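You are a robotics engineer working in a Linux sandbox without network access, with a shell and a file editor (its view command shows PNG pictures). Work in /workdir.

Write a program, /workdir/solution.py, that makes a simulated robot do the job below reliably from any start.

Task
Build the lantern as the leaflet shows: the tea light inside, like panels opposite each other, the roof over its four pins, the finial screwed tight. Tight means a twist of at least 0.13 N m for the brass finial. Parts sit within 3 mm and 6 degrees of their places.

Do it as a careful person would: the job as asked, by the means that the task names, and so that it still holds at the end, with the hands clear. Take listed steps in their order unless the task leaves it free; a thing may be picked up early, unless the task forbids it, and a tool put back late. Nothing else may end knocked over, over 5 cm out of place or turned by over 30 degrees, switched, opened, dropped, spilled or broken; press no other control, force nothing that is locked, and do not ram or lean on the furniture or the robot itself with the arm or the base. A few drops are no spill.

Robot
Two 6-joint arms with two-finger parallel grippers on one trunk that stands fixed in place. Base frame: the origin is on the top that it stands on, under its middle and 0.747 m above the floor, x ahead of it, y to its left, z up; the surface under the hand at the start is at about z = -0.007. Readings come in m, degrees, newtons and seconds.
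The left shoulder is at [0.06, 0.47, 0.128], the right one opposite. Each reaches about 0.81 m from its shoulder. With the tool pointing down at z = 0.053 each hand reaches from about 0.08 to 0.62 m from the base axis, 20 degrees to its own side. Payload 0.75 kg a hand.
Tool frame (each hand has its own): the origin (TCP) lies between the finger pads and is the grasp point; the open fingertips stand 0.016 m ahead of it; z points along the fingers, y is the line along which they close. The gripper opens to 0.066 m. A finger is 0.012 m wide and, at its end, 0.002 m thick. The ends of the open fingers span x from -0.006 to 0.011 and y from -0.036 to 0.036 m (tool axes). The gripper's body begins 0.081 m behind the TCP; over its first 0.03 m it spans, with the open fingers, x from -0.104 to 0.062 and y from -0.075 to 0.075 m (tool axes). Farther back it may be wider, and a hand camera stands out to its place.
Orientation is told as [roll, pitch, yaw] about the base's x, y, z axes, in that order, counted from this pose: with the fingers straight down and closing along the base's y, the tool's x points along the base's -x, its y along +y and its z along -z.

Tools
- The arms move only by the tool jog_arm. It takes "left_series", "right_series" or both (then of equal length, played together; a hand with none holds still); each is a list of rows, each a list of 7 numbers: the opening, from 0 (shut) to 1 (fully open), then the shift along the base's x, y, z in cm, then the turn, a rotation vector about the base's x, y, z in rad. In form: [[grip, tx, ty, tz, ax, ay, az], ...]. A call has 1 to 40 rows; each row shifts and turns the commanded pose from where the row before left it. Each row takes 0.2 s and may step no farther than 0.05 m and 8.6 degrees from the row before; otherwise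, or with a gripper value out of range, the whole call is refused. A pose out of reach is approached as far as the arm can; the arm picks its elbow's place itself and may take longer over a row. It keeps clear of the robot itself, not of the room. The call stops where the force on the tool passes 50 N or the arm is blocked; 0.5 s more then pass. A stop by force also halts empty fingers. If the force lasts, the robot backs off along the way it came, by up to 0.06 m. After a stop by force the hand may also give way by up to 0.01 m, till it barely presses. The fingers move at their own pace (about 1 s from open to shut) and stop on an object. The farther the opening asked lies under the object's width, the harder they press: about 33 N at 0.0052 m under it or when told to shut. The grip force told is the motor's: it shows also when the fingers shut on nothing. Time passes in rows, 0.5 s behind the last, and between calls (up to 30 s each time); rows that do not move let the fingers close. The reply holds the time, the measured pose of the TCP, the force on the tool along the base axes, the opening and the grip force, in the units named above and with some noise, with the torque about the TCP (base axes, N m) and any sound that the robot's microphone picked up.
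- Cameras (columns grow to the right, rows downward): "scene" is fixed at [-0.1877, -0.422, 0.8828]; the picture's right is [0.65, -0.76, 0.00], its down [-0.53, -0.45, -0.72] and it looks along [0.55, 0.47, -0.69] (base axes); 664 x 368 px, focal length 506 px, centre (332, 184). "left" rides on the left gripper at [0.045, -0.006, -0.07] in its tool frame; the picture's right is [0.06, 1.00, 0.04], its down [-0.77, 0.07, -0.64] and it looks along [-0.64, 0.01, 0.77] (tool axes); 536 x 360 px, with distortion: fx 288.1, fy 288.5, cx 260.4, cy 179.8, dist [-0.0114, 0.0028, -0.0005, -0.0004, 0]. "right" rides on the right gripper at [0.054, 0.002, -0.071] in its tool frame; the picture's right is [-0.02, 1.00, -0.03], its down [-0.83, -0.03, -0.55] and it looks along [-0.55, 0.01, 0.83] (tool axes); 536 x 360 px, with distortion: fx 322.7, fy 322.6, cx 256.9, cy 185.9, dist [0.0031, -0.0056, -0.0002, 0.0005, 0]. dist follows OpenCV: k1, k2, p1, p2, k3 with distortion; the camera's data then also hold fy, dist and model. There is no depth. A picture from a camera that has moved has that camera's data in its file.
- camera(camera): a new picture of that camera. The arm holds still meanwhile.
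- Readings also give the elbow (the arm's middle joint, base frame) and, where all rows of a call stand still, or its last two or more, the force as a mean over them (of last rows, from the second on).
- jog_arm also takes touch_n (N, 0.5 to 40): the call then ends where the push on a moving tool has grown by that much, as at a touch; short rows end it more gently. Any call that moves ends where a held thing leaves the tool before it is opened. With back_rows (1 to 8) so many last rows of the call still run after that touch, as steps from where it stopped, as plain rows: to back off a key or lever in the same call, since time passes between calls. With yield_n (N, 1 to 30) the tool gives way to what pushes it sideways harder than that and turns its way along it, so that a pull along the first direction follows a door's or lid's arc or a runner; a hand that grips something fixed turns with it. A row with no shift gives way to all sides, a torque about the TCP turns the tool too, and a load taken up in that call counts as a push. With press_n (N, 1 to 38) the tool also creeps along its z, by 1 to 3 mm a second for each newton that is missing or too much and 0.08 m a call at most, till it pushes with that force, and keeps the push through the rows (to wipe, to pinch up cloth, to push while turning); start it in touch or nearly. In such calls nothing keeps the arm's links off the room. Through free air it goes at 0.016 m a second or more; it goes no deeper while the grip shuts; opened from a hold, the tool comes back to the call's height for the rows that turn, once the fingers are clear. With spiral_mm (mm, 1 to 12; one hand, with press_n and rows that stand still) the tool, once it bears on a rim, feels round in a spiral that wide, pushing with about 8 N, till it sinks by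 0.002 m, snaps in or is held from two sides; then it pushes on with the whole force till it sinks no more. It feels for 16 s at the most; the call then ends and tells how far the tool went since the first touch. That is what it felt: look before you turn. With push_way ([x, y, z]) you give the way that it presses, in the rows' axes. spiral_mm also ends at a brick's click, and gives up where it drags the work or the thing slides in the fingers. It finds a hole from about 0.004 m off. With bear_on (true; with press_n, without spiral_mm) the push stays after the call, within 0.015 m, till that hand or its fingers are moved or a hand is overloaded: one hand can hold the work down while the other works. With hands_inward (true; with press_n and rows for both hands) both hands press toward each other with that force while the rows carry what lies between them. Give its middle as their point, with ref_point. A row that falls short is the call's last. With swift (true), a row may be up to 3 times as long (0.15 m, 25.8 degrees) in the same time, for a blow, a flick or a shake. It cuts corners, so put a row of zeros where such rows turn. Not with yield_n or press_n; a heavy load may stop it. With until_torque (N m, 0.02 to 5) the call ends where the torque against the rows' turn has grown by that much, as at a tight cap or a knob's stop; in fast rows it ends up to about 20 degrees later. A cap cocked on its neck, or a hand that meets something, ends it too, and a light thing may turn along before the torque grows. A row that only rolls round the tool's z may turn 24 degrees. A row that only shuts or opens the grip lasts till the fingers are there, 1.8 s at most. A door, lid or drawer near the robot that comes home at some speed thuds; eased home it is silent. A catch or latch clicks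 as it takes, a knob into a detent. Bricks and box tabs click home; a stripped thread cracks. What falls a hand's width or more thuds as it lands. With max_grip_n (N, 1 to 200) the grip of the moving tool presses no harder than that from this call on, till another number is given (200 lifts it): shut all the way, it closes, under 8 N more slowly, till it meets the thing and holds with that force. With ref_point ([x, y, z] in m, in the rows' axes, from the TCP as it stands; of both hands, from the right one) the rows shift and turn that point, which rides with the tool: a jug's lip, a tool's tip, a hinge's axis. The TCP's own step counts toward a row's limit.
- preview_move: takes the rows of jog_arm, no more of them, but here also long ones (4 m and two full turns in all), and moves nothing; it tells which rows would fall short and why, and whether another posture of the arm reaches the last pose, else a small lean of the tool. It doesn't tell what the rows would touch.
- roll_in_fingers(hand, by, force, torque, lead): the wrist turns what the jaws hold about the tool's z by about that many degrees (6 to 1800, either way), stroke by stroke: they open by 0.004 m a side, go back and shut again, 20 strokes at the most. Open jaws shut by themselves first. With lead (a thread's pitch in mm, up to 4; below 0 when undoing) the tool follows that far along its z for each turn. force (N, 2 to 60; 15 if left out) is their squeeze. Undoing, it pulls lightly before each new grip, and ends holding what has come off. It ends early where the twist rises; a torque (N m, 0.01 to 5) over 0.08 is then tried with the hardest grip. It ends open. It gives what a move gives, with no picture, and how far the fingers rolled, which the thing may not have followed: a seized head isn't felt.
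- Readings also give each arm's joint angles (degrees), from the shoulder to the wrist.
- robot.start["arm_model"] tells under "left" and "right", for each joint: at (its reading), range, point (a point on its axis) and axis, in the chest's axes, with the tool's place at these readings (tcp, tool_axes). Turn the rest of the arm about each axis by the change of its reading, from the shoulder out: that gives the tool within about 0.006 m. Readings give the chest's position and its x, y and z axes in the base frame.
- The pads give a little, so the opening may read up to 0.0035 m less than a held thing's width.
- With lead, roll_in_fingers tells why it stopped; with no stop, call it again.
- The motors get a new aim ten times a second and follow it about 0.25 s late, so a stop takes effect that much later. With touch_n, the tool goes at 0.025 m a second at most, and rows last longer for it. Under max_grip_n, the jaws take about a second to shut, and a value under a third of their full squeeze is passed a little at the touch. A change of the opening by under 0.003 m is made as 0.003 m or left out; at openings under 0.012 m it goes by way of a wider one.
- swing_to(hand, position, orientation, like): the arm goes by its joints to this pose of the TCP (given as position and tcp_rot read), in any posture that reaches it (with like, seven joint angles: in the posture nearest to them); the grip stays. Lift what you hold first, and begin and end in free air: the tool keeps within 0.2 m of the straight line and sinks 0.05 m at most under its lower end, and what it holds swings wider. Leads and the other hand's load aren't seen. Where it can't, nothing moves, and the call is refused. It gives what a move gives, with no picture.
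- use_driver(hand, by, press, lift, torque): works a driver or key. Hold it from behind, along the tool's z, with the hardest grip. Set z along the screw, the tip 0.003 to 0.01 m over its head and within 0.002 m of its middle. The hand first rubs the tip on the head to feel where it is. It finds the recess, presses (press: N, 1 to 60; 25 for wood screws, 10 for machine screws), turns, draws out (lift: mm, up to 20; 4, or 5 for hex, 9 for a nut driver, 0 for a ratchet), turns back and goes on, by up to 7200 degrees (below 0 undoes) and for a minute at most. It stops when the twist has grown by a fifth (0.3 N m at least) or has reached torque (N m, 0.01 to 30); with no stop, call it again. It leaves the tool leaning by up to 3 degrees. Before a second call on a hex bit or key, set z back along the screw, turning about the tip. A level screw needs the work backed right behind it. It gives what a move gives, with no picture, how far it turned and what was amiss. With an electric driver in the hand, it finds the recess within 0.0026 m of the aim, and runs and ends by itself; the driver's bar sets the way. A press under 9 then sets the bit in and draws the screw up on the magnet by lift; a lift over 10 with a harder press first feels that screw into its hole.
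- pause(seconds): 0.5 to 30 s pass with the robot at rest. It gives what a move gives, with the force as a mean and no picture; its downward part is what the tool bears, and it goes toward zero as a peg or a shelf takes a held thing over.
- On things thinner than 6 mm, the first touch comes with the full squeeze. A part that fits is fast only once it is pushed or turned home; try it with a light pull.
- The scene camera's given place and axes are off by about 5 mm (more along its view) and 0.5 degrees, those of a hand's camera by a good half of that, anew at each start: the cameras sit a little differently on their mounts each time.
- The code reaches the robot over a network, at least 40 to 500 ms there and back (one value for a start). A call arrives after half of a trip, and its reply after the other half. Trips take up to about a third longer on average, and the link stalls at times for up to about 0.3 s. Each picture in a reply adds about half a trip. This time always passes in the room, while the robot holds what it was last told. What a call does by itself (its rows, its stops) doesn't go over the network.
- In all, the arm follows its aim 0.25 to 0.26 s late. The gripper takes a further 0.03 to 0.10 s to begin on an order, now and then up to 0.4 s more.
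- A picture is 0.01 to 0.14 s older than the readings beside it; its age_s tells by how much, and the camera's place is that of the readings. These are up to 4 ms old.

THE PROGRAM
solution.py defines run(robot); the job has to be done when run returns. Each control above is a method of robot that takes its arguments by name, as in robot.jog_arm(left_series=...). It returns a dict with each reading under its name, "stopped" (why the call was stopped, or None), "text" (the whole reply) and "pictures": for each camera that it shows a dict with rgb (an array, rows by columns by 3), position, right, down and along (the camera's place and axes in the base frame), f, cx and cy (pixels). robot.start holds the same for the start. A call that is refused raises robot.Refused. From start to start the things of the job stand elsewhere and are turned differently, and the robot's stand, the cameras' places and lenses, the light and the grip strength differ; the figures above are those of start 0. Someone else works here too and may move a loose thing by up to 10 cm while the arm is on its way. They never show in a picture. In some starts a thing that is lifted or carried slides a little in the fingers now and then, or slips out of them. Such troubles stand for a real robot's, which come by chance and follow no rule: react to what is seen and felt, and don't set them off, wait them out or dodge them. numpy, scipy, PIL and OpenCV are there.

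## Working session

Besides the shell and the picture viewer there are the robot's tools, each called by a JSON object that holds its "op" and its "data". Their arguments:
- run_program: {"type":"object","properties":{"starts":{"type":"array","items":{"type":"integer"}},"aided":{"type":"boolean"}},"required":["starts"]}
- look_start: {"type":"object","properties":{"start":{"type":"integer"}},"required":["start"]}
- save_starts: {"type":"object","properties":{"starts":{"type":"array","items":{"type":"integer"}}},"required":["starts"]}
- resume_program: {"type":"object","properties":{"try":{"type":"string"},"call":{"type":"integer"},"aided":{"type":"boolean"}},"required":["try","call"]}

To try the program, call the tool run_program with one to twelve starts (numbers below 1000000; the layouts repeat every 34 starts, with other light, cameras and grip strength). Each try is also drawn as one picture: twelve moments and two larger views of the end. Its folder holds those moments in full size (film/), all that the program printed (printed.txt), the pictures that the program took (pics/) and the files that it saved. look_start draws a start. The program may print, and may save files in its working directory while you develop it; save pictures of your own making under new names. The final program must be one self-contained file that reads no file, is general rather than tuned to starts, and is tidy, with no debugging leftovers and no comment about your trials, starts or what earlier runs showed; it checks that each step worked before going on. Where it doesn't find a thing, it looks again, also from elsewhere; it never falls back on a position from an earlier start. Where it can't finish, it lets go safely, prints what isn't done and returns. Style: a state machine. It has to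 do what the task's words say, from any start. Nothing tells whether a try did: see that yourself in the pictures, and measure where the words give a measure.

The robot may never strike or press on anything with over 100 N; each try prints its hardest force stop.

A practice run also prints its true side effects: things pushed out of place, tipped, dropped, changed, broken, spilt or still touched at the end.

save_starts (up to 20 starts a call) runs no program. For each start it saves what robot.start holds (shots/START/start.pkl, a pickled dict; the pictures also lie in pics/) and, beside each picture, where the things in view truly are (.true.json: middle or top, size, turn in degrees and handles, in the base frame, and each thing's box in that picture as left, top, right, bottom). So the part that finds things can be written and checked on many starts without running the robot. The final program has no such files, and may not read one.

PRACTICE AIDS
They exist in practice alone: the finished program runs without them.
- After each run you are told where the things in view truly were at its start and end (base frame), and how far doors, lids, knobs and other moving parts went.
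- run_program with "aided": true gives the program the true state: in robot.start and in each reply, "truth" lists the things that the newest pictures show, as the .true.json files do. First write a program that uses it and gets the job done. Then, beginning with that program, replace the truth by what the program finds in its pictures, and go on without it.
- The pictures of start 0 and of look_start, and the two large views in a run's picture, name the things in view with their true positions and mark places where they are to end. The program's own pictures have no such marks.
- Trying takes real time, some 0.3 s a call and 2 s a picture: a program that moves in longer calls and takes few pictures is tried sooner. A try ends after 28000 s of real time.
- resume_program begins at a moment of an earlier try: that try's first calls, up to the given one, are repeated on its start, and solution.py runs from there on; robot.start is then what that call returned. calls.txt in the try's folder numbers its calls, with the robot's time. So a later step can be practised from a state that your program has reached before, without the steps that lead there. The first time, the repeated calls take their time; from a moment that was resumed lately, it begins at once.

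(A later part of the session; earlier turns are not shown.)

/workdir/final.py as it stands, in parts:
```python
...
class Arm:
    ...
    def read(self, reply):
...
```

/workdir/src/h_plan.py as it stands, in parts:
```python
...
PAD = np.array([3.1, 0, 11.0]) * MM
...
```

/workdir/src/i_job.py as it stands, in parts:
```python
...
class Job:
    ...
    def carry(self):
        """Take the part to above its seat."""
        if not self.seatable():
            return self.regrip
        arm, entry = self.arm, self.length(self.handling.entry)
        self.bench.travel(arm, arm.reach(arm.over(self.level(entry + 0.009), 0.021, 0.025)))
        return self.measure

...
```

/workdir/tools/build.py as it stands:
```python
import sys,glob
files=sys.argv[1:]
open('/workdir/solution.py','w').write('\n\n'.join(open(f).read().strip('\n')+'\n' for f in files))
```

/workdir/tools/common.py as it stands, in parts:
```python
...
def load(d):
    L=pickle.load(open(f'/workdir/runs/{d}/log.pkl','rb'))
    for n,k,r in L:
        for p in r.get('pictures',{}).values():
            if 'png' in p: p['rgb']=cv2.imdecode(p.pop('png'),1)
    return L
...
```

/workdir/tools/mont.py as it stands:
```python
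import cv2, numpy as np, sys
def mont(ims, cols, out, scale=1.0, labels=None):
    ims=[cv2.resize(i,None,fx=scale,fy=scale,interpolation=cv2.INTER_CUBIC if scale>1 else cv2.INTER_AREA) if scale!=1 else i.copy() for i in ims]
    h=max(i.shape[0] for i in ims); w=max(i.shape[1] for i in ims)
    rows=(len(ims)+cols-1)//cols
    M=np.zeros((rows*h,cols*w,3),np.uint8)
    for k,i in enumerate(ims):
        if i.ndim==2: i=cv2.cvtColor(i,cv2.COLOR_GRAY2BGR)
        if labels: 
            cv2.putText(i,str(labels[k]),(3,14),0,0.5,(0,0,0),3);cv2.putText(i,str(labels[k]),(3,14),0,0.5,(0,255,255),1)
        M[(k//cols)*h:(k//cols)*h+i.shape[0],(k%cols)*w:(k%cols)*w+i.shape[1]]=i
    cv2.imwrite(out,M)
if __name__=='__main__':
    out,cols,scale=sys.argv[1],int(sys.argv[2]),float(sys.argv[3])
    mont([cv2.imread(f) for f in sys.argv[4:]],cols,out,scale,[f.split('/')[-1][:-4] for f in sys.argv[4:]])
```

```bash
cd /workdir && cat > /tmp/f6.py <<'E'
exec(open('/workdir/tools/common.py').read())
import os
np.set_printoptions(precision=1)
for d in sorted(glob.glob('/workdir/runs/03[89]_*')+glob.glob('/workdir/runs/042_*')):
    L=pickle.load(open(d+'/log.pkl','rb')); o=None
    for n,k,r in L:
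        if 'snap' in k:
            S=k['snap']
            if o and S['state'] not in('carry','put_down'): print(o,'>',S['state']); o=None
            if S['state']=='lift' and S['parts'][S['part']][0]=='finial':
                g,src=S['plan'][-5],S['plan'][-4]; t=src@g; side=S['plan'][1]
                o='%s %s x%.0f lean%.0f roll%.0f'%(d.split('start')[1],side[0],1000*(carry(g,PAD)[0]*np.sign(g[0,2])),np.degrees(np.arccos(-g[2,2])),np.degrees(np.arcsin(t[2,1])))
        if o and k.get('line','').startswith('gripped'): o+=' '+k['line'][14:]
        if o and n=='jog_arm': o+=' %.1f/%.0f'%(r[side+'_finger_gap']*1000,r[side+'_grasp_force'])+'!'*bool(r['stopped'])
E
python3 /tmp/f6.py
```

```text
204 l x0 lean80 roll-15 25.5/33 [0.4 -0.9 -0.2] 0.0/26! > regroup
204 r x-0 lean120 roll-0 25.3/33 [0.1 0.4 0.8] 25.3/34 25.3/33 25.3/34 25.3/33 25.3/33 40.3/0 40.3/0 > inspect
204 r x0 lean50 roll0 25.5/33 [0.6 0.0 -0.5] 25.5/32 25.5/33 > measure
205 l x0 lean80 roll-14 24.9/32 [-0.0 -0.3 0.4] 24.9/32 24.9/32 > measure
206 r x-0 lean70 roll-0 25.5/33 [-1.3 -0.1 -0.2] 25.2/34 25.2/33 > measure
208 r x-0 lean70 roll-0 24.1/33 [-1.5 1.1 -0.4] 24.1/33 24.1/33 > measure
209 l x0 lean40 roll-0 25.3/33 [-0.0 1.2 -1.0] 25.3/33 25.3/33 25.3/33 > measure
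211 r x-3 lean60 roll0 24.6/34 [1.3 0.1 0.2] 24.6/32 24.6/32 > measure
213 r x0 lean40 roll0 24.0/33 [0.8 -1.1 -0.1] 24.0/33 24.0/33 24.0/33 > measure
214 l x0 lean40 roll-0 23.8/33 [0.1 0.8 -0.1] 23.8/33 23.8/33 > measure
217 l x-0 lean40 roll0 23.8/33 [0.2 0.4 -0.2] 23.8/33 23.8/34 23.8/33 > measure
226 r x-0 lean60 roll-0 25.4/33 [-0.0 0.2 0.5] 25.4/33 25.4/33 25.4/33 > measure
235 r x0 lean90 roll15 24.4/33 [0.2 0.4 -0.4] 24.4/32 24.4/33 24.4/33 > measure
309 r x0 lean50 roll0 24.9/33 [-0.3 -0.0 -0.9] 24.9/33 24.9/33 > measure
317 l x-0 lean60 roll0 23.8/33 [-0.1 0.1 -0.9] 23.8/34 23.8/33 > measure
318 r x-0 lean60 roll0 24.9/34 [0.6 0.4 0.1] 24.9/33 24.9/33 > measure
320 l x-0 lean60 roll0 25.2/33 [-0.1 1.3 -0.9] 25.2/33 25.2/33 > measure
321 r x-0 lean60 roll-0 25.6/33 [0.5 0.8 0.1] 25.6/32 25.6/33 25.6/33 > measure
322 r x0 lean50 roll-0 23.8/33 [-0.3 -0.1 0.0] 23.8/33 23.8/33 > measure
323 r x0 lean40 roll0 26.0/34 [-0.0 -0.2 0.4] 26.0/33 26.0/33 26.0/33 > measure
324 r x0 lean50 roll-0 25.8/33 [0.2 0.1 -0.3] 25.8/33 25.8/33 > measure
325 r x0 lean60 roll0 24.8/32 [-0.2 0.3 -0.8] 24.8/32 24.8/32 > measure
326 l x0 lean120 roll15 25.5/33 [1.0 0.1 -0.1] 25.5/33 25.5/33 25.5/33 25.5/33 40.3/0 40.3/0 > inspect
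326 l x0 lean110 roll15 25.2/33 [1.5 -0.1 -0.2] 25.2/33 25.2/33 25.2/33 25.2/33 39.6/0 40.3/0 > inspect
327 r x-0 lean100 roll-15 24.9/33 [0.5 -0.1 -1.1] 24.9/33 24.9/33 24.9/33 24.9/33 24.9/33 39.9/0 39.9/0 > inspect
327 r x0 lean50 roll0 25.2/33 [0.9 -0.6 -0.0] 25.2/33 25.2/32 > measure
329 r x0 lean50 roll-0 24.2/33 [-1.2 0.9 -0.5] 24.2/33 24.2/33 > measure
330 r x0 lean120 roll14 25.0/32 [0.5 -0.1 -0.6] 25.0/33 25.0/33 25.0/33 25.0/33 40.0/0 40.0/0 > inspect
330 r x0 lean40 roll-0 25.2/33 [0.1 -0.2 -0.1] 25.2/33 25.2/33 > measure
331 r x0 lean70 roll0 25.4/33 [0.4 0.2 0.3] 25.4/33 25.4/33 > measure
332 r x-0 lean70 roll-0 25.9/30 [0.2 -0.3 -1.4] 25.9/30 25.9/30 > measure
333 r x0 lean90 roll-15 24.0/33 [0.6 -0.6 -2.2] 24.0/33 24.0/33 > measure
334 l x-0 lean60 roll0 24.4/33 [1.0 0.2 -0.5] 24.4/34 24.4/33 > measure
335 r x-0 lean100 roll0 24.8/31 [0.4 0.2 0.2] 24.8/31 24.8/31 24.8/31 24.8/31 24.8/31 39.8/0 39.8/0 > inspect
335 r x0 lean40 roll0 24.8/31 [0.3 0.2 -0.4] 24.8/31 24.8/31 > measure
336 r x-0 lean70 roll-0 26.1/32 [-0.3 -0.1 -0.5] 26.1/32 26.1/32 > measure
338 r x0 lean50 roll0 24.1/33 [-0.5 0.1 -0.5] 24.1/33 24.1/33 24.1/33 > measure
339 r x-0 lean70 roll0 25.4/33 [0.3 0.3 -0.1] 25.4/33 25.4/33 > measure
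360 l x0 lean120 roll15 25.3/31 [0.3 -0.1 -0.5] 25.3/31 0.0/21! > regroup
360 l x-0 lean80 roll0 24.8/31 [-0.2 0.1 -1.5] 24.8/31 24.8/31 > measure
```

```bash
cd /workdir && ls && wc -l src/*.py && diff -r old_src_042 src | head -150
```

```text
exp
final.py
old_src_042
pics
runs
shots
solution.py
src
start0
tools
view
   184 src/a_base.py
   436 src/b_vision.py
   101 src/c_parts.py
    57 src/d_fingers.py
   337 src/e_arm.py
    44 src/f2_search.py
   195 src/f_world.py
   233 src/g_sight.py
   150 src/h_plan.py
   530 src/i_job.py
  2267 total
diff -r old_src_042/f_world.py src/f_world.py
134a135,136
>         if self.clearance(goal)[0] < 0:
>             return None
diff -r old_src_042/h_plan.py src/h_plan.py
21c21
< FINIAL_GRIP = Grip(2 * FINIAL_RADIUS, 40, [(x, 0, 8.0) for x in (0, -3, 3)], leaning(range(-120, 121, 10)))
---
> FINIAL_GRIP = Grip(2 * FINIAL_RADIUS, 40, [(x, 0, 8.0) for x in (0, -3, 3)], leaning(range(-170, 171, 10)))
diff -r old_src_042/i_job.py src/i_job.py
152a153
>         self.bench.park(self.bench.other(arm))
492a494,496
>         if self.plan:
>             watcher = bench.other(self.arm)
>             bench.try_travel(watcher, watcher.home)
```

```bash
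cd /workdir; cat tools/final.py; cat tools/brief.py
```

```text
import glob,re,ast
text="\n\n".join(open(f).read() for f in sorted(glob.glob('/workdir/src/*.py')))
text="".join(l for l in text.splitlines(True) if not l.lstrip().startswith('debug('))
assert 'debug' not in text
ast.parse(text)
open('/workdir/solution.py','w').write(text); open('/workdir/final.py','w').write(text)
print(text.count('\n'),'lines')
"""brief.py RUNIDX...: one block per try with the noteworthy events"""
import sys,glob,re
for idx in sys.argv[1:]:
  for d in sorted(glob.glob(f'/workdir/runs/{idx}*'),key=lambda d:int(d.split('start')[-1])):
    try: L=open(d+'/debug.txt').read().splitlines()
    except FileNotFoundError: continue
    ev=[];call=0;kind='';pecks={};grips=[];last=''
    for l in L:
        w=l.split(); nums=[float(x) for x in re.findall(r'-?\d+\.?\d*',l)]
        if w[0]=='state':
            call=int(w[-3]); kind=' '.join(w[2:-4]); t=w[-1]
            if w[1]=='back_off': pecks[kind]=pecks.get(kind,0)+1
            if w[1] in('regrip','put_down','press') or (w[1]=='inspect' and last=='check'): ev.append(f'{w[1]}:{kind}@{call}')
            last=w[1]
        elif w[0]=='TROUBLE': ev.append(f'!{w[1]}@{call}:'+' '.join(w[2:]).replace('the ','')[:70])
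        elif w[0]=='slid' and abs(nums[0])+abs(nums[2])+abs(nums[4])>9: ev.append(f'slid:{kind}@{call}({nums[0]:.0f},{nums[2]:.0f},{nums[4]:.0f}d)')
        elif w[0]=='grip': grips.append(nums[2])
        elif w[0]=='strokes': ev.append('S'+w[2])
        elif w[0]=='sunk' and w[1]=='False' and nums[0]>3: ev.append(f'stuck:{kind}@{call}:{nums[0]:.0f}')
        elif w[0]=='Traceback': ev.append('CRASH '+L[-1])
    n=int(d.split('start')[-1])
    print(f'{n}(L{n%34}) c{call} t{t} pecks',''.join(f'{k[:3]}{v} ' for k,v in pecks.items()),f'grips {len(grips)} {min(grips,default=0):.0f}..{max(grips,default=0):.0f} |',' '.join(ev[:9]))
```

```bash
cd /workdir && cat src/i_job.py
```

```text
# --------------------------------------------------------------------- job

ORDER = ["tea light", "fir", "fir", "star", "star", "roof", "finial"]
MAX_SETBACKS, MAX_STATES = 8, 500
SPINDLE = np.array([1.0, 0, 11.0]) * MM
STROKES = [(0, 128), (8, 56), (12, 56), (16, 56), (22, 56), (30, 56)]
STRADDLE = 0.056
STIFF, TIGHT = 0.11, 0.26


class Job:
    """The state machine. Each state is a method that gives the next state."""

    def __init__(self, robot):
        self.bench = Bench(robot)
        self.part = self.seat = self.plan = self.goal = self.seen = self.stroke = None
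        self.tight = False
        self.counts = Counter()

    def run(self):
        state = self.calibrate
        while state:
            debug("state", state.__name__, job=self)
            try:
                state = state()
            except (Trouble, self.bench.robot.Refused) as trouble:
                debug("TROUBLE", state.__name__, trouble)
                print(f"{state.__name__}: {trouble}")
                if self.count("setback") > MAX_SETBACKS:
                    state = self.finish
                else:
                    state = self.regroup if self.bench.frame else self.calibrate
            if state and self.count("state") > MAX_STATES:
                state = self.finish

    def count(self, event):
        """How often this has now happened in the present step of the leaflet."""
        self.counts[event, min(self.done, len(ORDER) - 1)] += 1
        return self.counts[event, min(self.done, len(ORDER) - 1)]

    @property
    def done(self):
        return sum(part.built for part in self.bench.parts[1:])

    @property
    def arm(self):
        return self.plan.arm

    @property
    def handling(self):
        return HANDLING[self.part.kind]

    def known(self, kind, built):
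        return [part for part in self.bench.parts if part.kind == kind and part.built == built]

    def calibrate(self):
        """Look at the frame from many sides, to learn where it stands and how the arms err."""
        self.bench.calibrate()
        return self.survey

    def missing(self):
        lacking = Counter(ORDER) - Counter(part.kind for part in self.bench.parts)
        return sorted(lacking.elements(), key=list(STANCES).index)

    def survey(self):
        """Find all loose parts from high above the table."""
        bench, pictures = self.bench, []
        for arm in bench.arms:
            bench.park(arm)
        bench.parts = [part for part in bench.parts if part.built and part.kind != "finial"]
        bench.fixtures = trunk(bench.arms) + unseen_table()
        for _ in range(3):
            for arm in bench.arms[::-1]:
                arm.set_gap(FULL_GAP)
                pictures += bench.sweep(arm, carry(bench.board, (-0.02, 0.21 * arm.sign, 0)), 0.2, 0.21, 7)
                bench.park(arm)
            for kind in self.missing():
                bench.find(kind, pictures)
            if not self.missing():
                break
        bench.fixtures = trunk(bench.arms) + furniture(bench.board, bench.scale)
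        return self.choose

    def choose(self):
        """Take on the leaflet's next step."""
        kind = ORDER[self.done]
        if not self.known(kind, False):
            raise Trouble(f"the {kind} is nowhere to be seen")
        self.seat = seats_of(kind, self.bench.scale)[len(self.known(kind, True))]
        self.part = min(self.known(kind, False), key=lambda part: norm(part.middle - self.bench.frame.middle))
        return self.inspect

    def inspect(self):
        """Look at the part from close by, and plan how to take it to its seat."""
        bench, part = self.bench, self.part
        arm = min(bench.arms, key=lambda arm: norm(arm.model.shoulder - part.middle))
        bench.park(bench.other(arm))
        arm.set_gap(FULL_GAP)
        pictures = bench.study(arm, part, 3)
        fit = best_fit(part.shape, part.place, spread_of(0.003, 5), pictures, bench.besides(part))
        if fit.support < 0.7:
            near = bench.matches(part.kind, pictures, part.middle + grid(0.04, 0.04), bench.besides(part))
            fit = max([fit, *near], key=lambda fit: fit.merit)
        debug("inspect", fit.support, fit.count, twist_of(inverse(part.place) @ fit.place) * 1000)
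        if fit.support < 0.55:
            raise Trouble(f"the {part.kind} is not where it was")
        part.place = fit.place
        self.plan = plan_for(bench, part, bench.frame.place @ self.seat)
        debug("plan", self.plan.cost, self.arm.side, self.plan.grip.width, self.plan.final)
        return self.pick

    def pick(self):
        """Bring the open fingers round the part, if it is still there."""
        bench, arm, part = self.bench, self.arm, self.part
        goal = self.plan.source @ self.plan.grasp
        bench.park(bench.other(arm))
        arm.set_gap(self.plan.grip.opening * MM)
        bench.travel(arm, arm.reach(shifted(goal, (LIFT + 0.01) * Z)))
        arm.square_up(shifted(goal, LIFT * Z), 0.8)
        pictures = [bench.look(arm)]
        fit = Fit(part.shape, part.place, spread_of(0.0005, 0.5), pictures, bench.besides(part)).sharpen((5, 3, 2))
        debug("last look", fit.support, fit.count, twist_of(inverse(part.place) @ fit.place) * 1000)
        if fit.support < 0.4 and fit.count > 40:
            raise Trouble(f"the {part.kind} is not where it was")
        arm.move(shifted(goal, 0.005 * Z), 0.006)
        arm.settle(PAD, carry(goal, PAD), 0.0007)
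        debug("at grasp", (carry(arm.tool, PAD) - carry(goal, PAD)) * 1000)
        return self.lift

    def lift(self):
        """Shut the fingers and, if they hold the part, lift it."""
        arm, part, goal = self.arm, self.part, self.plan.source @ self.plan.grasp
        arm.set_gap(0, self.handling.force)
        debug("gripped", arm.gap * 1000, (carry(arm.tool, PAD) - carry(goal, PAD)) * 1000)
        if not self.grips(arm):
            raise Trouble(f"the fingers missed the {part.kind}")
        arm.load, arm.hold = part, inverse(self.plan.grasp)
        arm.move(shifted(goal, LIFT * Z), 0.008)
        return self.carry if self.plan.final else self.put_down

    def grips(self, arm):
        width = self.length(self.plan.grip.width)
        return max(0.3 * width, width - 0.0055) < arm.gap < width + 0.002

    def set_down(self, place):
        """Stand the held part at a place; one that has swung in the fingers is rolled level over its lowest corner."""
        arm, axes = self.arm, (place @ self.plan.grasp)[:3, :3]
        swing = turn_of(axes @ arm.hold[:3, :3] @ place[:3, :3].T)
        corners = carry(place, np.vstack(self.part.shape.corners))
        foot, pads = corners[np.argmin(corners @ turn(swing)[2])], carry(place @ inverse(arm.hold), PAD)
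        tools = [pose(foot + turn(share * swing) @ (pads - foot), axes) @ pose(-PAD)
                 for share in np.linspace(1, 0, int(norm(swing) / 0.05) + 2)]
        self.bench.park(self.bench.other(arm))
        self.bench.travel(arm, arm.reach(arm.over(tools[0], LIFT)))
        arm.move(shifted(tools[0], 0.01 * Z), 0.006)
        arm.move(shifted(tools[0], -0.001 * Z), 0.004, free=False)
        if norm(swing) > 0.02:
            arm.follow([arm.reach(shifted(tool, -0.002 * Z)) for tool in tools], free=False)
        arm.load, arm.claims, self.part.place = None, [], place

    def put_down(self):
        """Leave the part at a stopover, where it can be taken in a better grasp."""
        self.set_down(self.plan.target)
        self.let_go()
        return self.inspect

    def regrip(self):
        """Stand a part that has slid where it came from, and take it anew without giving it room to fall."""
        self.set_down(self.plan.source)
        self.arm.set_gap(self.length(self.plan.grip.width + 9))
        self.arm.move(self.plan.source @ self.plan.grasp, 0.004, free=False)
        return self.lift

    def let_go(self):
        arm = self.arm
        arm.load, arm.claims = None, []
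        arm.set_gap(max(arm.gap, self.plan.grip.opening * MM))
        arm.rise(LIFT)

    def target(self):
        return nearest_twin(self.part.kind, self.bench.frame.place @ self.seat, self.plan.target)

    def level(self, height):
        """The tool pose at which the held part is so high over its seat."""
        return shifted(self.target(), height * Z) @ inverse(self.arm.hold)

    def length(self, millimetres):
        return millimetres * MM * self.bench.scale

    def height(self):
        return self.part.place[2, 3] - self.target()[2, 3]

    def seatable(self):
        """Whether the part can be brought to its seat as it now sits in the fingers."""
        grasp = inverse(self.arm.hold)
        shift, vector = gap_between(self.plan.grasp, grasp)
        if norm(shift) < 0.003 and norm(vector) < 0.05:
            return True
        station = Planner(self.bench, self.part, self.plan.grip, [grasp]).seatings(self.arm, [self.target()])[0]
        debug("slid", shift * 1000, np.degrees(vector), station.cost, station.short * 1000)
        if station is not NO_STATION:
            self.plan = self.plan._replace(short=max(station.short, self.plan.short))
        return station is not NO_STATION

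    def carry(self):
        """Take the part to above its seat."""
        if not self.seatable():
            return self.regrip
        arm, entry = self.arm, self.length(self.handling.entry)
        self.bench.travel(arm, arm.reach(arm.over(self.level(entry + 0.009), 0.021, 0.025)))
        return self.measure

    def refit_hold(self, pictures, slack):
        """The best fit of the held part, which may have slid or swung between the pads."""
        arm, part = self.arm, self.part
        pads = arm.tool @ pose(PAD)
        loose = spread_of((0.004, slack, 0.004), (500 * slack, 6, 500 * slack))
        best = None
        for swing, drop in itertools.product((0, -12, 12, -25, 25), (0, 0.008, 0.016, 0.024)):
            guess = shifted(pads @ pose(axes=about(Y, swing)) @ inverse(pads) @ part.place, -drop * Z)
            spread = spread_in(inverse(pads) @ guess, loose)
            fit = best_fit(part.shape, guess, spread, pictures, self.bench.besides(part))
            if best is None or fit.merit > best.merit:
                best = fit
            if best.support > 0.75:
                break
        debug("hold", best.support, best.count, twist_of(inverse(part.place) @ best.place) * 1000, part=part, fit=best)
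        if best.support < 0.5:
            raise Trouble(f"the {part.kind} is not in the hand")
        return best

    def measure(self):
        """See with the other hand's camera how the part sits in the fingers and where the lantern stands."""
        bench, arm, part = self.bench, self.arm, self.part
        watcher = bench.other(arm)
        watcher.set_gap(FULL_GAP)
        heights = np.linspace(self.plan.short, self.length(self.handling.entry), 3)
        arm.claims = [arm.reach(self.level(height)) for height in heights]
        pictures = bench.study(watcher, part, 3, part.place[:3, 3])
        bench.anchor(pictures)
        part.place = self.refit_hold(pictures, 0.002).place
        arm.hold = inverse(arm.tool) @ part.place
        return self.line_up if self.seatable() else self.regrip

    def glance(self):
        """See whether the part has moved in the fingers; gives by how much."""
        bench, arm, part = self.bench, self.arm, self.part
        pictures = [bench.look(bench.other(arm))]
        bench.anchor(pictures)
        still = Fit(part.shape, part.place, spread_of(0.0002, 0.1), pictures, bench.besides(part)).sharpen()
        self.seen = part.place
        if still.count < 50:
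            return 0.0
        fit, corners = self.refit_hold(pictures, 0.0002), np.vstack(part.shape.corners)
        self.seen = fit.place
        if fit.hits < still.hits + 0.12 * still.count:
            return 0.0
        if norm(gap_between(part.place, fit.place)[1]) > 0.09:
            raise Trouble(f"the {part.kind} has swung in the fingers")
        moved = np.linalg.norm(carry(fit.place, corners) - carry(part.place, corners), axis=1).max()
        part.place, arm.hold = fit.place, inverse(arm.tool) @ fit.place
        debug("moved", moved * 1000, still.support)
        return moved

    def line_up(self):
        """Hold the part square, just clear of the lantern."""
        self.arm.square_up(self.level(self.length(self.handling.entry)), 0.35 if self.handling.symmetry >= 90 else 1)
        debug("squared", twist_of(inverse(self.target()) @ self.part.place) * 1000)
        return self.enter if self.glance() < 0.0015 else self.measure

    def enter(self):
        """Try the first few millimetres of the way in."""
        arm, mouth = self.arm, self.length(self.handling.mouth)
        point, seat = arm.hold[:3, 3], self.target()[:3, 3]
        arm.settle(point, seat + (mouth + 0.0035) * Z, 0.0006)
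        debug("above", twist_of(inverse(self.target()) @ self.part.place) * 1000)
        arm.lower(point, seat + (mouth - 0.0035) * Z, 0.0016, 0.003)
        if self.part.kind == "finial":
            return self.pull
        self.glance()
        depth = mouth - (self.seen[2, 3] - self.target()[2, 3])
        debug("pecked", depth * 1000, twist_of(inverse(self.target()) @ self.part.place) * 1000, arm.force)
        if depth > 0.0016:
            self.goal = self.target()
            return self.sink
        return self.back_off

    def back_off(self):
        """The part met a rim: line it up anew."""
        if self.count("peck") % 5 == 0:
            raise Trouble(f"the {self.part.kind} finds no way in")
        return self.line_up

    def pull(self):
        """Try the finial with a light pull: if its thread has caught, the roof comes along."""
        bench, arm, part = self.bench, self.arm, self.part
        roof, point, rest = self.known("roof", True)[0], arm.hold[:3, 3], part.place
        bench.anchor([bench.look(bench.other(arm))])
        for _ in range(4):
            if part.place[2, 3] < rest[2, 3] + 0.0025:
                arm.steer(point, rest[:3, 3] + 0.0035 * Z)
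                arm.servo.learn(arm.q)
        pictures, others = [bench.look(bench.other(arm))], bench.besides(roof)
        stayed, came = (Fit(roof.shape, place, spread_of((0.001, 0.001, 0.0001), 0.3), pictures, others).sharpen()
                        for place in (roof.place, part.place @ inverse(rest) @ roof.place))
        debug("pulled", stayed.support, came.support, (rest - self.target())[:3, 3] * 1000, (part.place - rest)[:3, 3] * 1000, truth=arm)
        if stayed.support > max(came.support, 0.5):
            return self.back_off
        arm.lower(point, rest[:3, 3], 0.0007, 0.003)
        return self.release

    def sink(self):
        """Lower the part by one step, under the other hand's eye."""
        arm, part = self.arm, self.part
        if self.height() < self.plan.short + 0.0025:
            return self.release
        depth = self.length(self.handling.mouth) - self.height()
        height = max(self.plan.short, self.height() - np.clip(depth, 0.006, 0.016))
        goal = shifted(self.goal, height * Z) @ inverse(arm.hold)
        went = arm.lower(PAD, carry(goal, PAD), 0.002 if height == self.plan.short else 0.003, 0.0045, goal[:3, :3])
        debug("sunk", went, height * 1000, twist_of(inverse(self.target()) @ part.place) * 1000, arm.force)
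        if not went and depth < 0.03 and self.height() > 0.003:
            raise Trouble(f"the {part.kind} sticks")
        if not went or height == self.plan.short:
            return self.release
        arm.servo.learn(arm.q)
        self.glance()
        return self.sink

    def release(self):
        """Open the fingers and draw them off."""
        self.let_go()
        return self.check

    def examine(self, arm):
        """Where the part that was let go has come to rest."""
        bench, part = self.bench, self.part
        rises = np.arange(0, self.height() + 0.007, 0.006)
        part.place, part.built = self.target(), True
        if part not in bench.parts:
            bench.parts.append(part)
        try:
            pictures = bench.study(arm, part, 3)
        finally:
            part.built = False
        bench.anchor(pictures)
        others = bench.besides(part)
        fit = max((best_fit(part.shape, shifted(part.place, rise * Z), spread_of(0.003, 4), pictures, others)
                   for rise in rises), key=lambda fit: fit.merit)
        guess = pose(fit.place[:3, 3], part.place[:3, :3])
        upright = best_fit(part.shape, guess, spread_of(0.002, 0.3), pictures, others)
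        fit = upright if upright.support > fit.support - 0.07 else fit
        debug("check", fit.support, fit.count, twist_of(inverse(self.target()) @ fit.place) * 1000, part=part, fit=fit)
        if fit.support < 0.45:
            raise Trouble(f"the {part.kind} is not at its place")
        part.place = fit.place
        return norm((part.place - self.target())[:2, 3]), self.height(), np.degrees(norm(part.place[:2, 2]))

    def check(self):
        """See that the part sits in its place; if not, it is taken up again."""
        bench, part = self.bench, self.part
        bench.park(self.arm)
        aside, height, tilt = self.examine(bench.other(self.arm))
        if part.kind == "finial" and aside < 0.0025 and tilt < 8:
            part.place, part.built = shifted(self.target(), height * Z), True
            return self.straddle
        if aside > 0.0025 or height > 0.002 or tilt > 3:
            return self.inspect
        part.place, part.built, self.plan = self.target(), True, None
        return self.choose

    def round_finial(self, rise=0.0):
        """The tool's poses along a stroke."""
        height = max(self.height() + 0.0095, 0.011) + rise
        return [pose(self.target()[:3, 3] + height * Z, axes) @ pose(-SPINDLE) for axes in self.stroke]

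    def straddle(self):
        """Choose the longest stroke that the nearer arm can make, and put its fingers round the finial."""
        bench, point = self.bench, self.part.middle
        arm = min(bench.arms, key=lambda arm: norm(arm.model.shoulder - point))
        self.plan = self.plan._replace(arm=arm)
        for lean, half in STROKES:
            self.stroke = [hand_axes(bench.bearing(arm, point) + spin, lean) for spin in range(half, -half - 1, -8)]
            if all(arm.joints_for(tool, 0.02) is not None for tool in self.round_finial()):
                break
        debug("strokes", arm.side, lean, half)
        bench.park(bench.other(arm))
        arm.set_gap(FULL_GAP)
        tools = self.round_finial(0.012)
        bench.travel(arm, arm.reach(tools[len(tools) // 2]))
        arm.set_gap(STRADDLE)
        return self.wind_back

    def swing_round(self, index):
        """Take the open hand round the finial to a pose of the stroke, and see where the finial is."""
        bench, arm, part = self.bench, self.arm, self.part
        pictures = [bench.look(arm)]
        path = [arm.reach(tool) for tool in self.round_finial(0.007)]
        first = int(cdist([arm.q], path).argmin())
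        between = [path[k] for k in range(first, index, 1 if index > first else -1)]
        arm.follow(arm.through([arm.q, *between, path[index]], 0.046))
        pictures.append(bench.look(arm))
        bench.anchor(pictures)
        fit = best_fit(part.shape, part.place, spread_of((0.0002, 0.0002, 0.001), 0.2), pictures, bench.besides(part))
        debug("finial", fit.support, fit.count, twist_of(inverse(self.target()) @ fit.place) * 1000, part=part, fit=fit)
        if fit.support > 0.45:
            part.place = shifted(self.target(), (fit.place[2, 3] - self.target()[2, 3]) * Z)

    def grip_finial(self, index, point, force):
        arm, tool = self.arm, self.round_finial()[index]
        goal = carry(tool, SPINDLE)
        arm.descend(point, goal, tool[:3, :3], 0.0013)
        arm.ease()
        debug("eased", (carry(arm.tool, point) - goal) * 1000)
        arm.set_gap(0, force)
        debug("grip", (carry(arm.tool, point) - goal) * 1000, arm.gap * 1000, arm.twist, truth=arm)
        if not self.grips(arm):
            self.release_finial()
            raise Trouble("the fingers missed the finial")

    def release_finial(self):
        """Open wide only once the fingertips are well off the roof, which they would drag along."""
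        self.arm.set_gap(self.arm.gap + 0.008)
        self.arm.rise(0.007)
        self.arm.set_gap(STRADDLE)

    def wind_back(self):
        """Take the open fingers back to where a stroke begins."""
        self.swing_round(0)
        return self.screw

    def twists(self, torque):
        """Whether the finial resists with this torque, by several readings."""
        readings = [self.arm.twist]
        while np.mean(readings) > torque and len(readings) < 4:
            self.arm.rest()
            readings.append(self.arm.twist)
        return np.mean(readings) > torque

    def screw(self):
        """Turn the finial by one stroke with a gentle grip, or till it gets stiff."""
        arm, tools = self.arm, self.round_finial()
        self.grip_finial(0, SPINDLE, GENTLE)
        level = carry(arm.tool, SPINDLE)[2] - carry(tools[0], SPINDLE)[2] - 0.0005
        path = [arm.reach(shifted(tool, (level - 0.00003 * k) * Z)) for k, tool in enumerate(tools)]
        piece = 2 if self.height() < 0.0035 else 8
        for first in range(1, len(path), piece):
            arm.follow(path[first:first + piece], False)
            stiff = self.twists(STIFF)
            if stiff or norm((carry(arm.tool, SPINDLE) - self.target()[:3, 3])[:2]) > 0.003:
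                break
        debug("turned", first + piece - 1, (carry(arm.tool, SPINDLE) - carry(tools[0], SPINDLE)) * 1000, arm.twist, stiff, truth=arm)
        self.release_finial()
        if self.count("stroke") % (700 // len(tools)) == 0:
            raise Trouble("the finial turns without end")
        return self.tighten if stiff and self.height() < 0.0035 else self.wind_back

    def tighten(self):
        """Turn on in small steps with a hard grip, till the twist is well over what counts as tight."""
        arm, first = self.arm, len(self.stroke) // 2 - 3
        self.swing_round(first)
        self.grip_finial(first, PAD, HARD)
        for _ in range(18):
            arm.spin(PAD, -3)
            self.tight = self.twists(TIGHT)
            debug("twist", arm.twist, truth=arm)
            if self.tight:
                arm.spin(PAD, 1)
                self.release_finial()
                arm.rise(LIFT)
                return self.verify
        stiff = self.twists(STIFF)
        self.release_finial()
        if self.count("tighten") % 6 == 0:
            raise Trouble("the finial does not come tight")
        return self.tighten if stiff else self.wind_back

    def verify(self):
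        """See that the tight finial is down on the roof."""
        self.bench.park(self.arm)
        height = self.examine(self.bench.other(self.arm))[1]
        if height > 0.002:
            self.tight = False
            raise Trouble("the finial is stiff, but not down on the roof")
        self.part.built = True
        return self.finish

    def regroup(self):
        """After a setback: get clear, and go on with what is still in the hand or else look round anew."""
        bench = self.bench
        for arm in bench.arms:
            arm.claims = []
            arm.rest()
        if self.plan:
            watcher = bench.other(self.arm)
            bench.try_travel(watcher, watcher.home)
        if self.plan and self.arm.load and self.grips(self.arm):
            if self.at_seat():
                self.arm.rise(self.length(self.handling.entry) - self.height())
            return self.carry if self.plan.final else self.put_down
        if self.plan and self.arm.gap < 0.9 * FULL_GAP:
            self.let_go()
        if self.plan and self.at_seat() and self.count("second look") % 3:
            return self.check
        return self.survey

    def at_seat(self):
        return self.plan.final and norm((self.part.place - self.target())[:2, 3]) < 0.03

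    def finish(self):
        """Put down what is still held, take both hands clear and tell what is not done."""
        for step in (self.put_back, *(partial(self.bench.park, arm) for arm in self.bench.arms)):
            try:
                step()
            except (Trouble, self.bench.robot.Refused) as trouble:
                print(f"finish: {trouble}")
        undone = [f"the {kind} is not in its place" for kind in ORDER[self.done:]]
        if not self.tight:
            undone.append("the finial is not tight")
        print("Not done: " + "; ".join(undone) + "." if undone else "The lantern is built.")

    def put_back(self):
        if self.plan and self.arm.load:
            self.arm.rise(LIFT)
            self.plan = self.plan._replace(target=self.plan.source)
            self.put_down()


def run(robot):
    Job(robot).run()
```

```bash
cd /workdir && python3 tools/build.py src/*.py exp/logger.py && cat tools/resume.py && ls runs | tail -30
```

```text
"""resume.py run call [extra.py ...]: dev build that restores the job at the state that began after that call"""
import pickle,sys,base64,subprocess,glob
L=pickle.load(open(f'/workdir/runs/{sys.argv[1]}/log.pkl','rb')); c=0; snap=None
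for n,k,r in L:
    c+=n not in('note','start')
    if n=='note' and k['tag']=='resumed': c=k['call']
    if n=='note' and 'snap' in k and c==int(sys.argv[2]) and snap is None: snap=k['snap']
print(snap['state'])
first={k:v for k,v in L[0][2].items() if k not in('truth','text','pictures')}
first['pictures']={s:{k:v for k,v in L[0][2]['pictures'][s].items()} for s in('left','right')}
blob=base64.b64encode(pickle.dumps((snap,first,int(sys.argv[2])))).decode()
open('/tmp/_resume.py','w').write(f'''
import pickle,base64
_snap,_first,_call=pickle.loads(base64.b64decode("{blob}"))
def _restore(job):
    B,S=job.bench,_snap
    B.board,B.scale=S['board'],S['scale']; B.furnish()
    B.frame.place=S['parts'][0][1]
    for k,p,b in S['parts'][1:]:
        B.parts.append(Thing(k,B.shapes[k],p)); B.parts[-1].built=b
    B.fixtures=trunk(B.arms)+furniture(B.board,B.scale)
    job.part=None if S['part'] is None else B.parts[S['part']]; job.seat=S['seat']
    if S['plan'] and len(S['plan'])==7: S['plan']=(*S['plan'][:2],HANDLING[job.part.kind].grips[0],*S['plan'][2:])
    job.plan=S['plan'] and Plan(*S['plan'])._replace(arm=getattr(B,S['plan'][1]),grip=Grip(*S['plan'][2]))
    for a,d in zip(B.arms,S['arms']):
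        a.__dict__.update(d); a.servo.__dict__.update(d.get('sv') or {{k:d[k] for k in('command','aim','lead')}}); a.load=job.part if d['load'] else None; a.read(B.robot.now)
    B.robot.note('calib',errors=[x.errors for x in B.arms],mounts=[x.mount for x in B.arms],board=B.board,scale=B.scale); B.noted=1
    return getattr(job,globals().get('FIRST',S['state']))
def run(robot):
    for p in _first['pictures'].values(): p['rgb']=cv2.imdecode(p.pop('png'),1)
    robot.now,robot.start=robot.start,_first; robot.log[0]=('start',{{}},robot._slim(_first)); robot.note('resumed',call=_call); robot.base=_call
    if 'left_position' not in robot.now: robot.now=robot.pause(seconds=0.5)
    Job.calibrate=_restore
    Job(robot).run()
''')
subprocess.run(['python3','tools/build.py',*sorted(glob.glob('src/*.py')),*sys.argv[3:],'/tmp/_resume.py','exp/logger.py'],cwd='/workdir')
039_start321
039_start322
039_start323
039_start324
039_start325
039_start326
041_start326
042_start327
042_start329
042_start330
042_start331
042_start332
042_start333
042_start334
042_start335
042_start336
042_start338
042_start339
042_start360
043_start143194
043_start149376
043_start186821
043_start187529
043_start235410
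043_start242091
043_start4025
043_start497642
043_start689959
043_start690476
043_start7958
```

{"op": "run_program", "data": {"starts": [149376,143194], "aided": true}}

```text
start 149376: the program ran to its end; ended at 1243 s after 637 calls; force stops 0; side effects: none; picture: runs/044_start149376/film.png
truly, at the start (base frame, m): battery tea light middle [0.308, -0.041, 0.026], turned 110.0 degrees; fir panel middle [0.259, 0.375, 0.056], turned 87.0 degrees; fir panel middle [0.406, 0.244, 0.056], turned 96.0 degrees; star panel middle [0.294, 0.238, 0.056], turned -86.0 degrees; star panel middle [0.393, 0.382, 0.056], turned -79.0 degrees; lantern roof middle [0.435, -0.223, 0.029], turned 8.0 degrees; brass finial middle [0.244, 0.014, 0.021], turned 144.0 degrees; lantern frame middle [0.359, 0.071, 0.069], turned -86.0 degrees; lantern board middle [0.359, 0.071, 0.009], turned -86.0 degrees; lantern leaflet middle [0.618, 0.088, 0.132], turned -87.0 degrees
truly, at the end (base frame, m): fir panel middle [0.312, 0.069, 0.072], turned 93.0 degrees; fir panel middle [0.405, 0.074, 0.072], turned -87.0 degrees; star panel middle [0.361, 0.024, 0.072], turned 3.0 degrees; star panel middle [0.356, 0.118, 0.072], turned 3.0 degrees; lantern roof middle [0.359, 0.071, 0.142], turned -177.0 degrees; brass finial middle [0.359, 0.071, 0.172], turned 85.0 degrees; brass candle cup middle [0.3, -0.464, 0.023], turned -85.0 degrees; brass candle cup middle [0.369, -0.458, 0.023], turned -85.0 degrees; brass candle cup middle [0.397, -0.513, 0.023], turned -132.0 degrees; brass candle cup middle [0.351, -0.557, 0.023], turned -79.0 degrees; beeswax candle middle [0.475, -0.393, 0.05], turned -93.0 degrees; beeswax candle middle [0.478, -0.444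, 0.05], turned -96.0 degrees; beeswax candle middle [0.486, -0.546, 0.05], turned -66.0 degrees; advent ring middle [0.417, -0.723, 0.021], turned -85.0 degrees; lantern frame middle [0.359, 0.071, 0.069], turned -87.0 degrees; advent board middle [0.42, -0.724, 0.012], turned -86.0 degrees
The lantern is built.

start 143194: the program ran to its end; ended at 1751 s after 788 calls; force stops 0; side effects: none; picture: runs/044_start143194/film.png
truly, at the start (base frame, m): battery tea light middle [0.329, -0.177, 0.027], turned -30.0 degrees; fir panel middle [0.447, 0.196, 0.057], turned 91.0 degrees; star panel middle [0.336, 0.33, 0.057], turned 91.0 degrees; star panel middle [0.32, 0.193, 0.057], turned 91.0 degrees; lantern roof middle [0.47, -0.297, 0.03], turned -10.0 degrees; brass finial middle [0.287, 0.049, 0.022], turned -67.0 degrees; lantern frame middle [0.377, 0.022, 0.071], turned -89.0 degrees; lantern board middle [0.377, 0.022, 0.01], turned -89.0 degrees; lantern leaflet middle [0.64, 0.009, 0.133], turned -89.0 degrees; beeswax candle middle [0.473, -0.448, 0.051], turned -99.0 degrees
truly, at the end (base frame, m): battery tea light middle [0.378, 0.022, 0.043], turned 28.0 degrees; fir panel middle [0.331, 0.021, 0.073], turned 91.0 degrees; star panel middle [0.378, -0.024, 0.073], turned 1.0 degrees; lantern roof middle [0.377, 0.022, 0.144], turned 90.0 degrees; brass finial middle [0.377, 0.022, 0.174], turned -6.0 degrees; brass candle cup middle [0.295, -0.511, 0.023], turned -87.0 degrees; brass candle cup middle [0.364, -0.507, 0.023], turned -87.0 degrees; beeswax candle middle [0.473, -0.448, 0.051], turned -99.0 degrees; beeswax candle middle [0.474, -0.5, 0.051], turned -99.0 degrees; brass candle cup middle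 [0.337, -0.643, 0.023], turned -63.0 degrees; brass candle cup middle [0.411, -0.607, 0.023], turned -132.0 degrees; beeswax candle middle [0.521, -0.524, 0.051], turned -81.0 degrees; beeswax candle middle [0.477, -0.602, 0.051], turned -68.0 degrees
The lantern is built.
```

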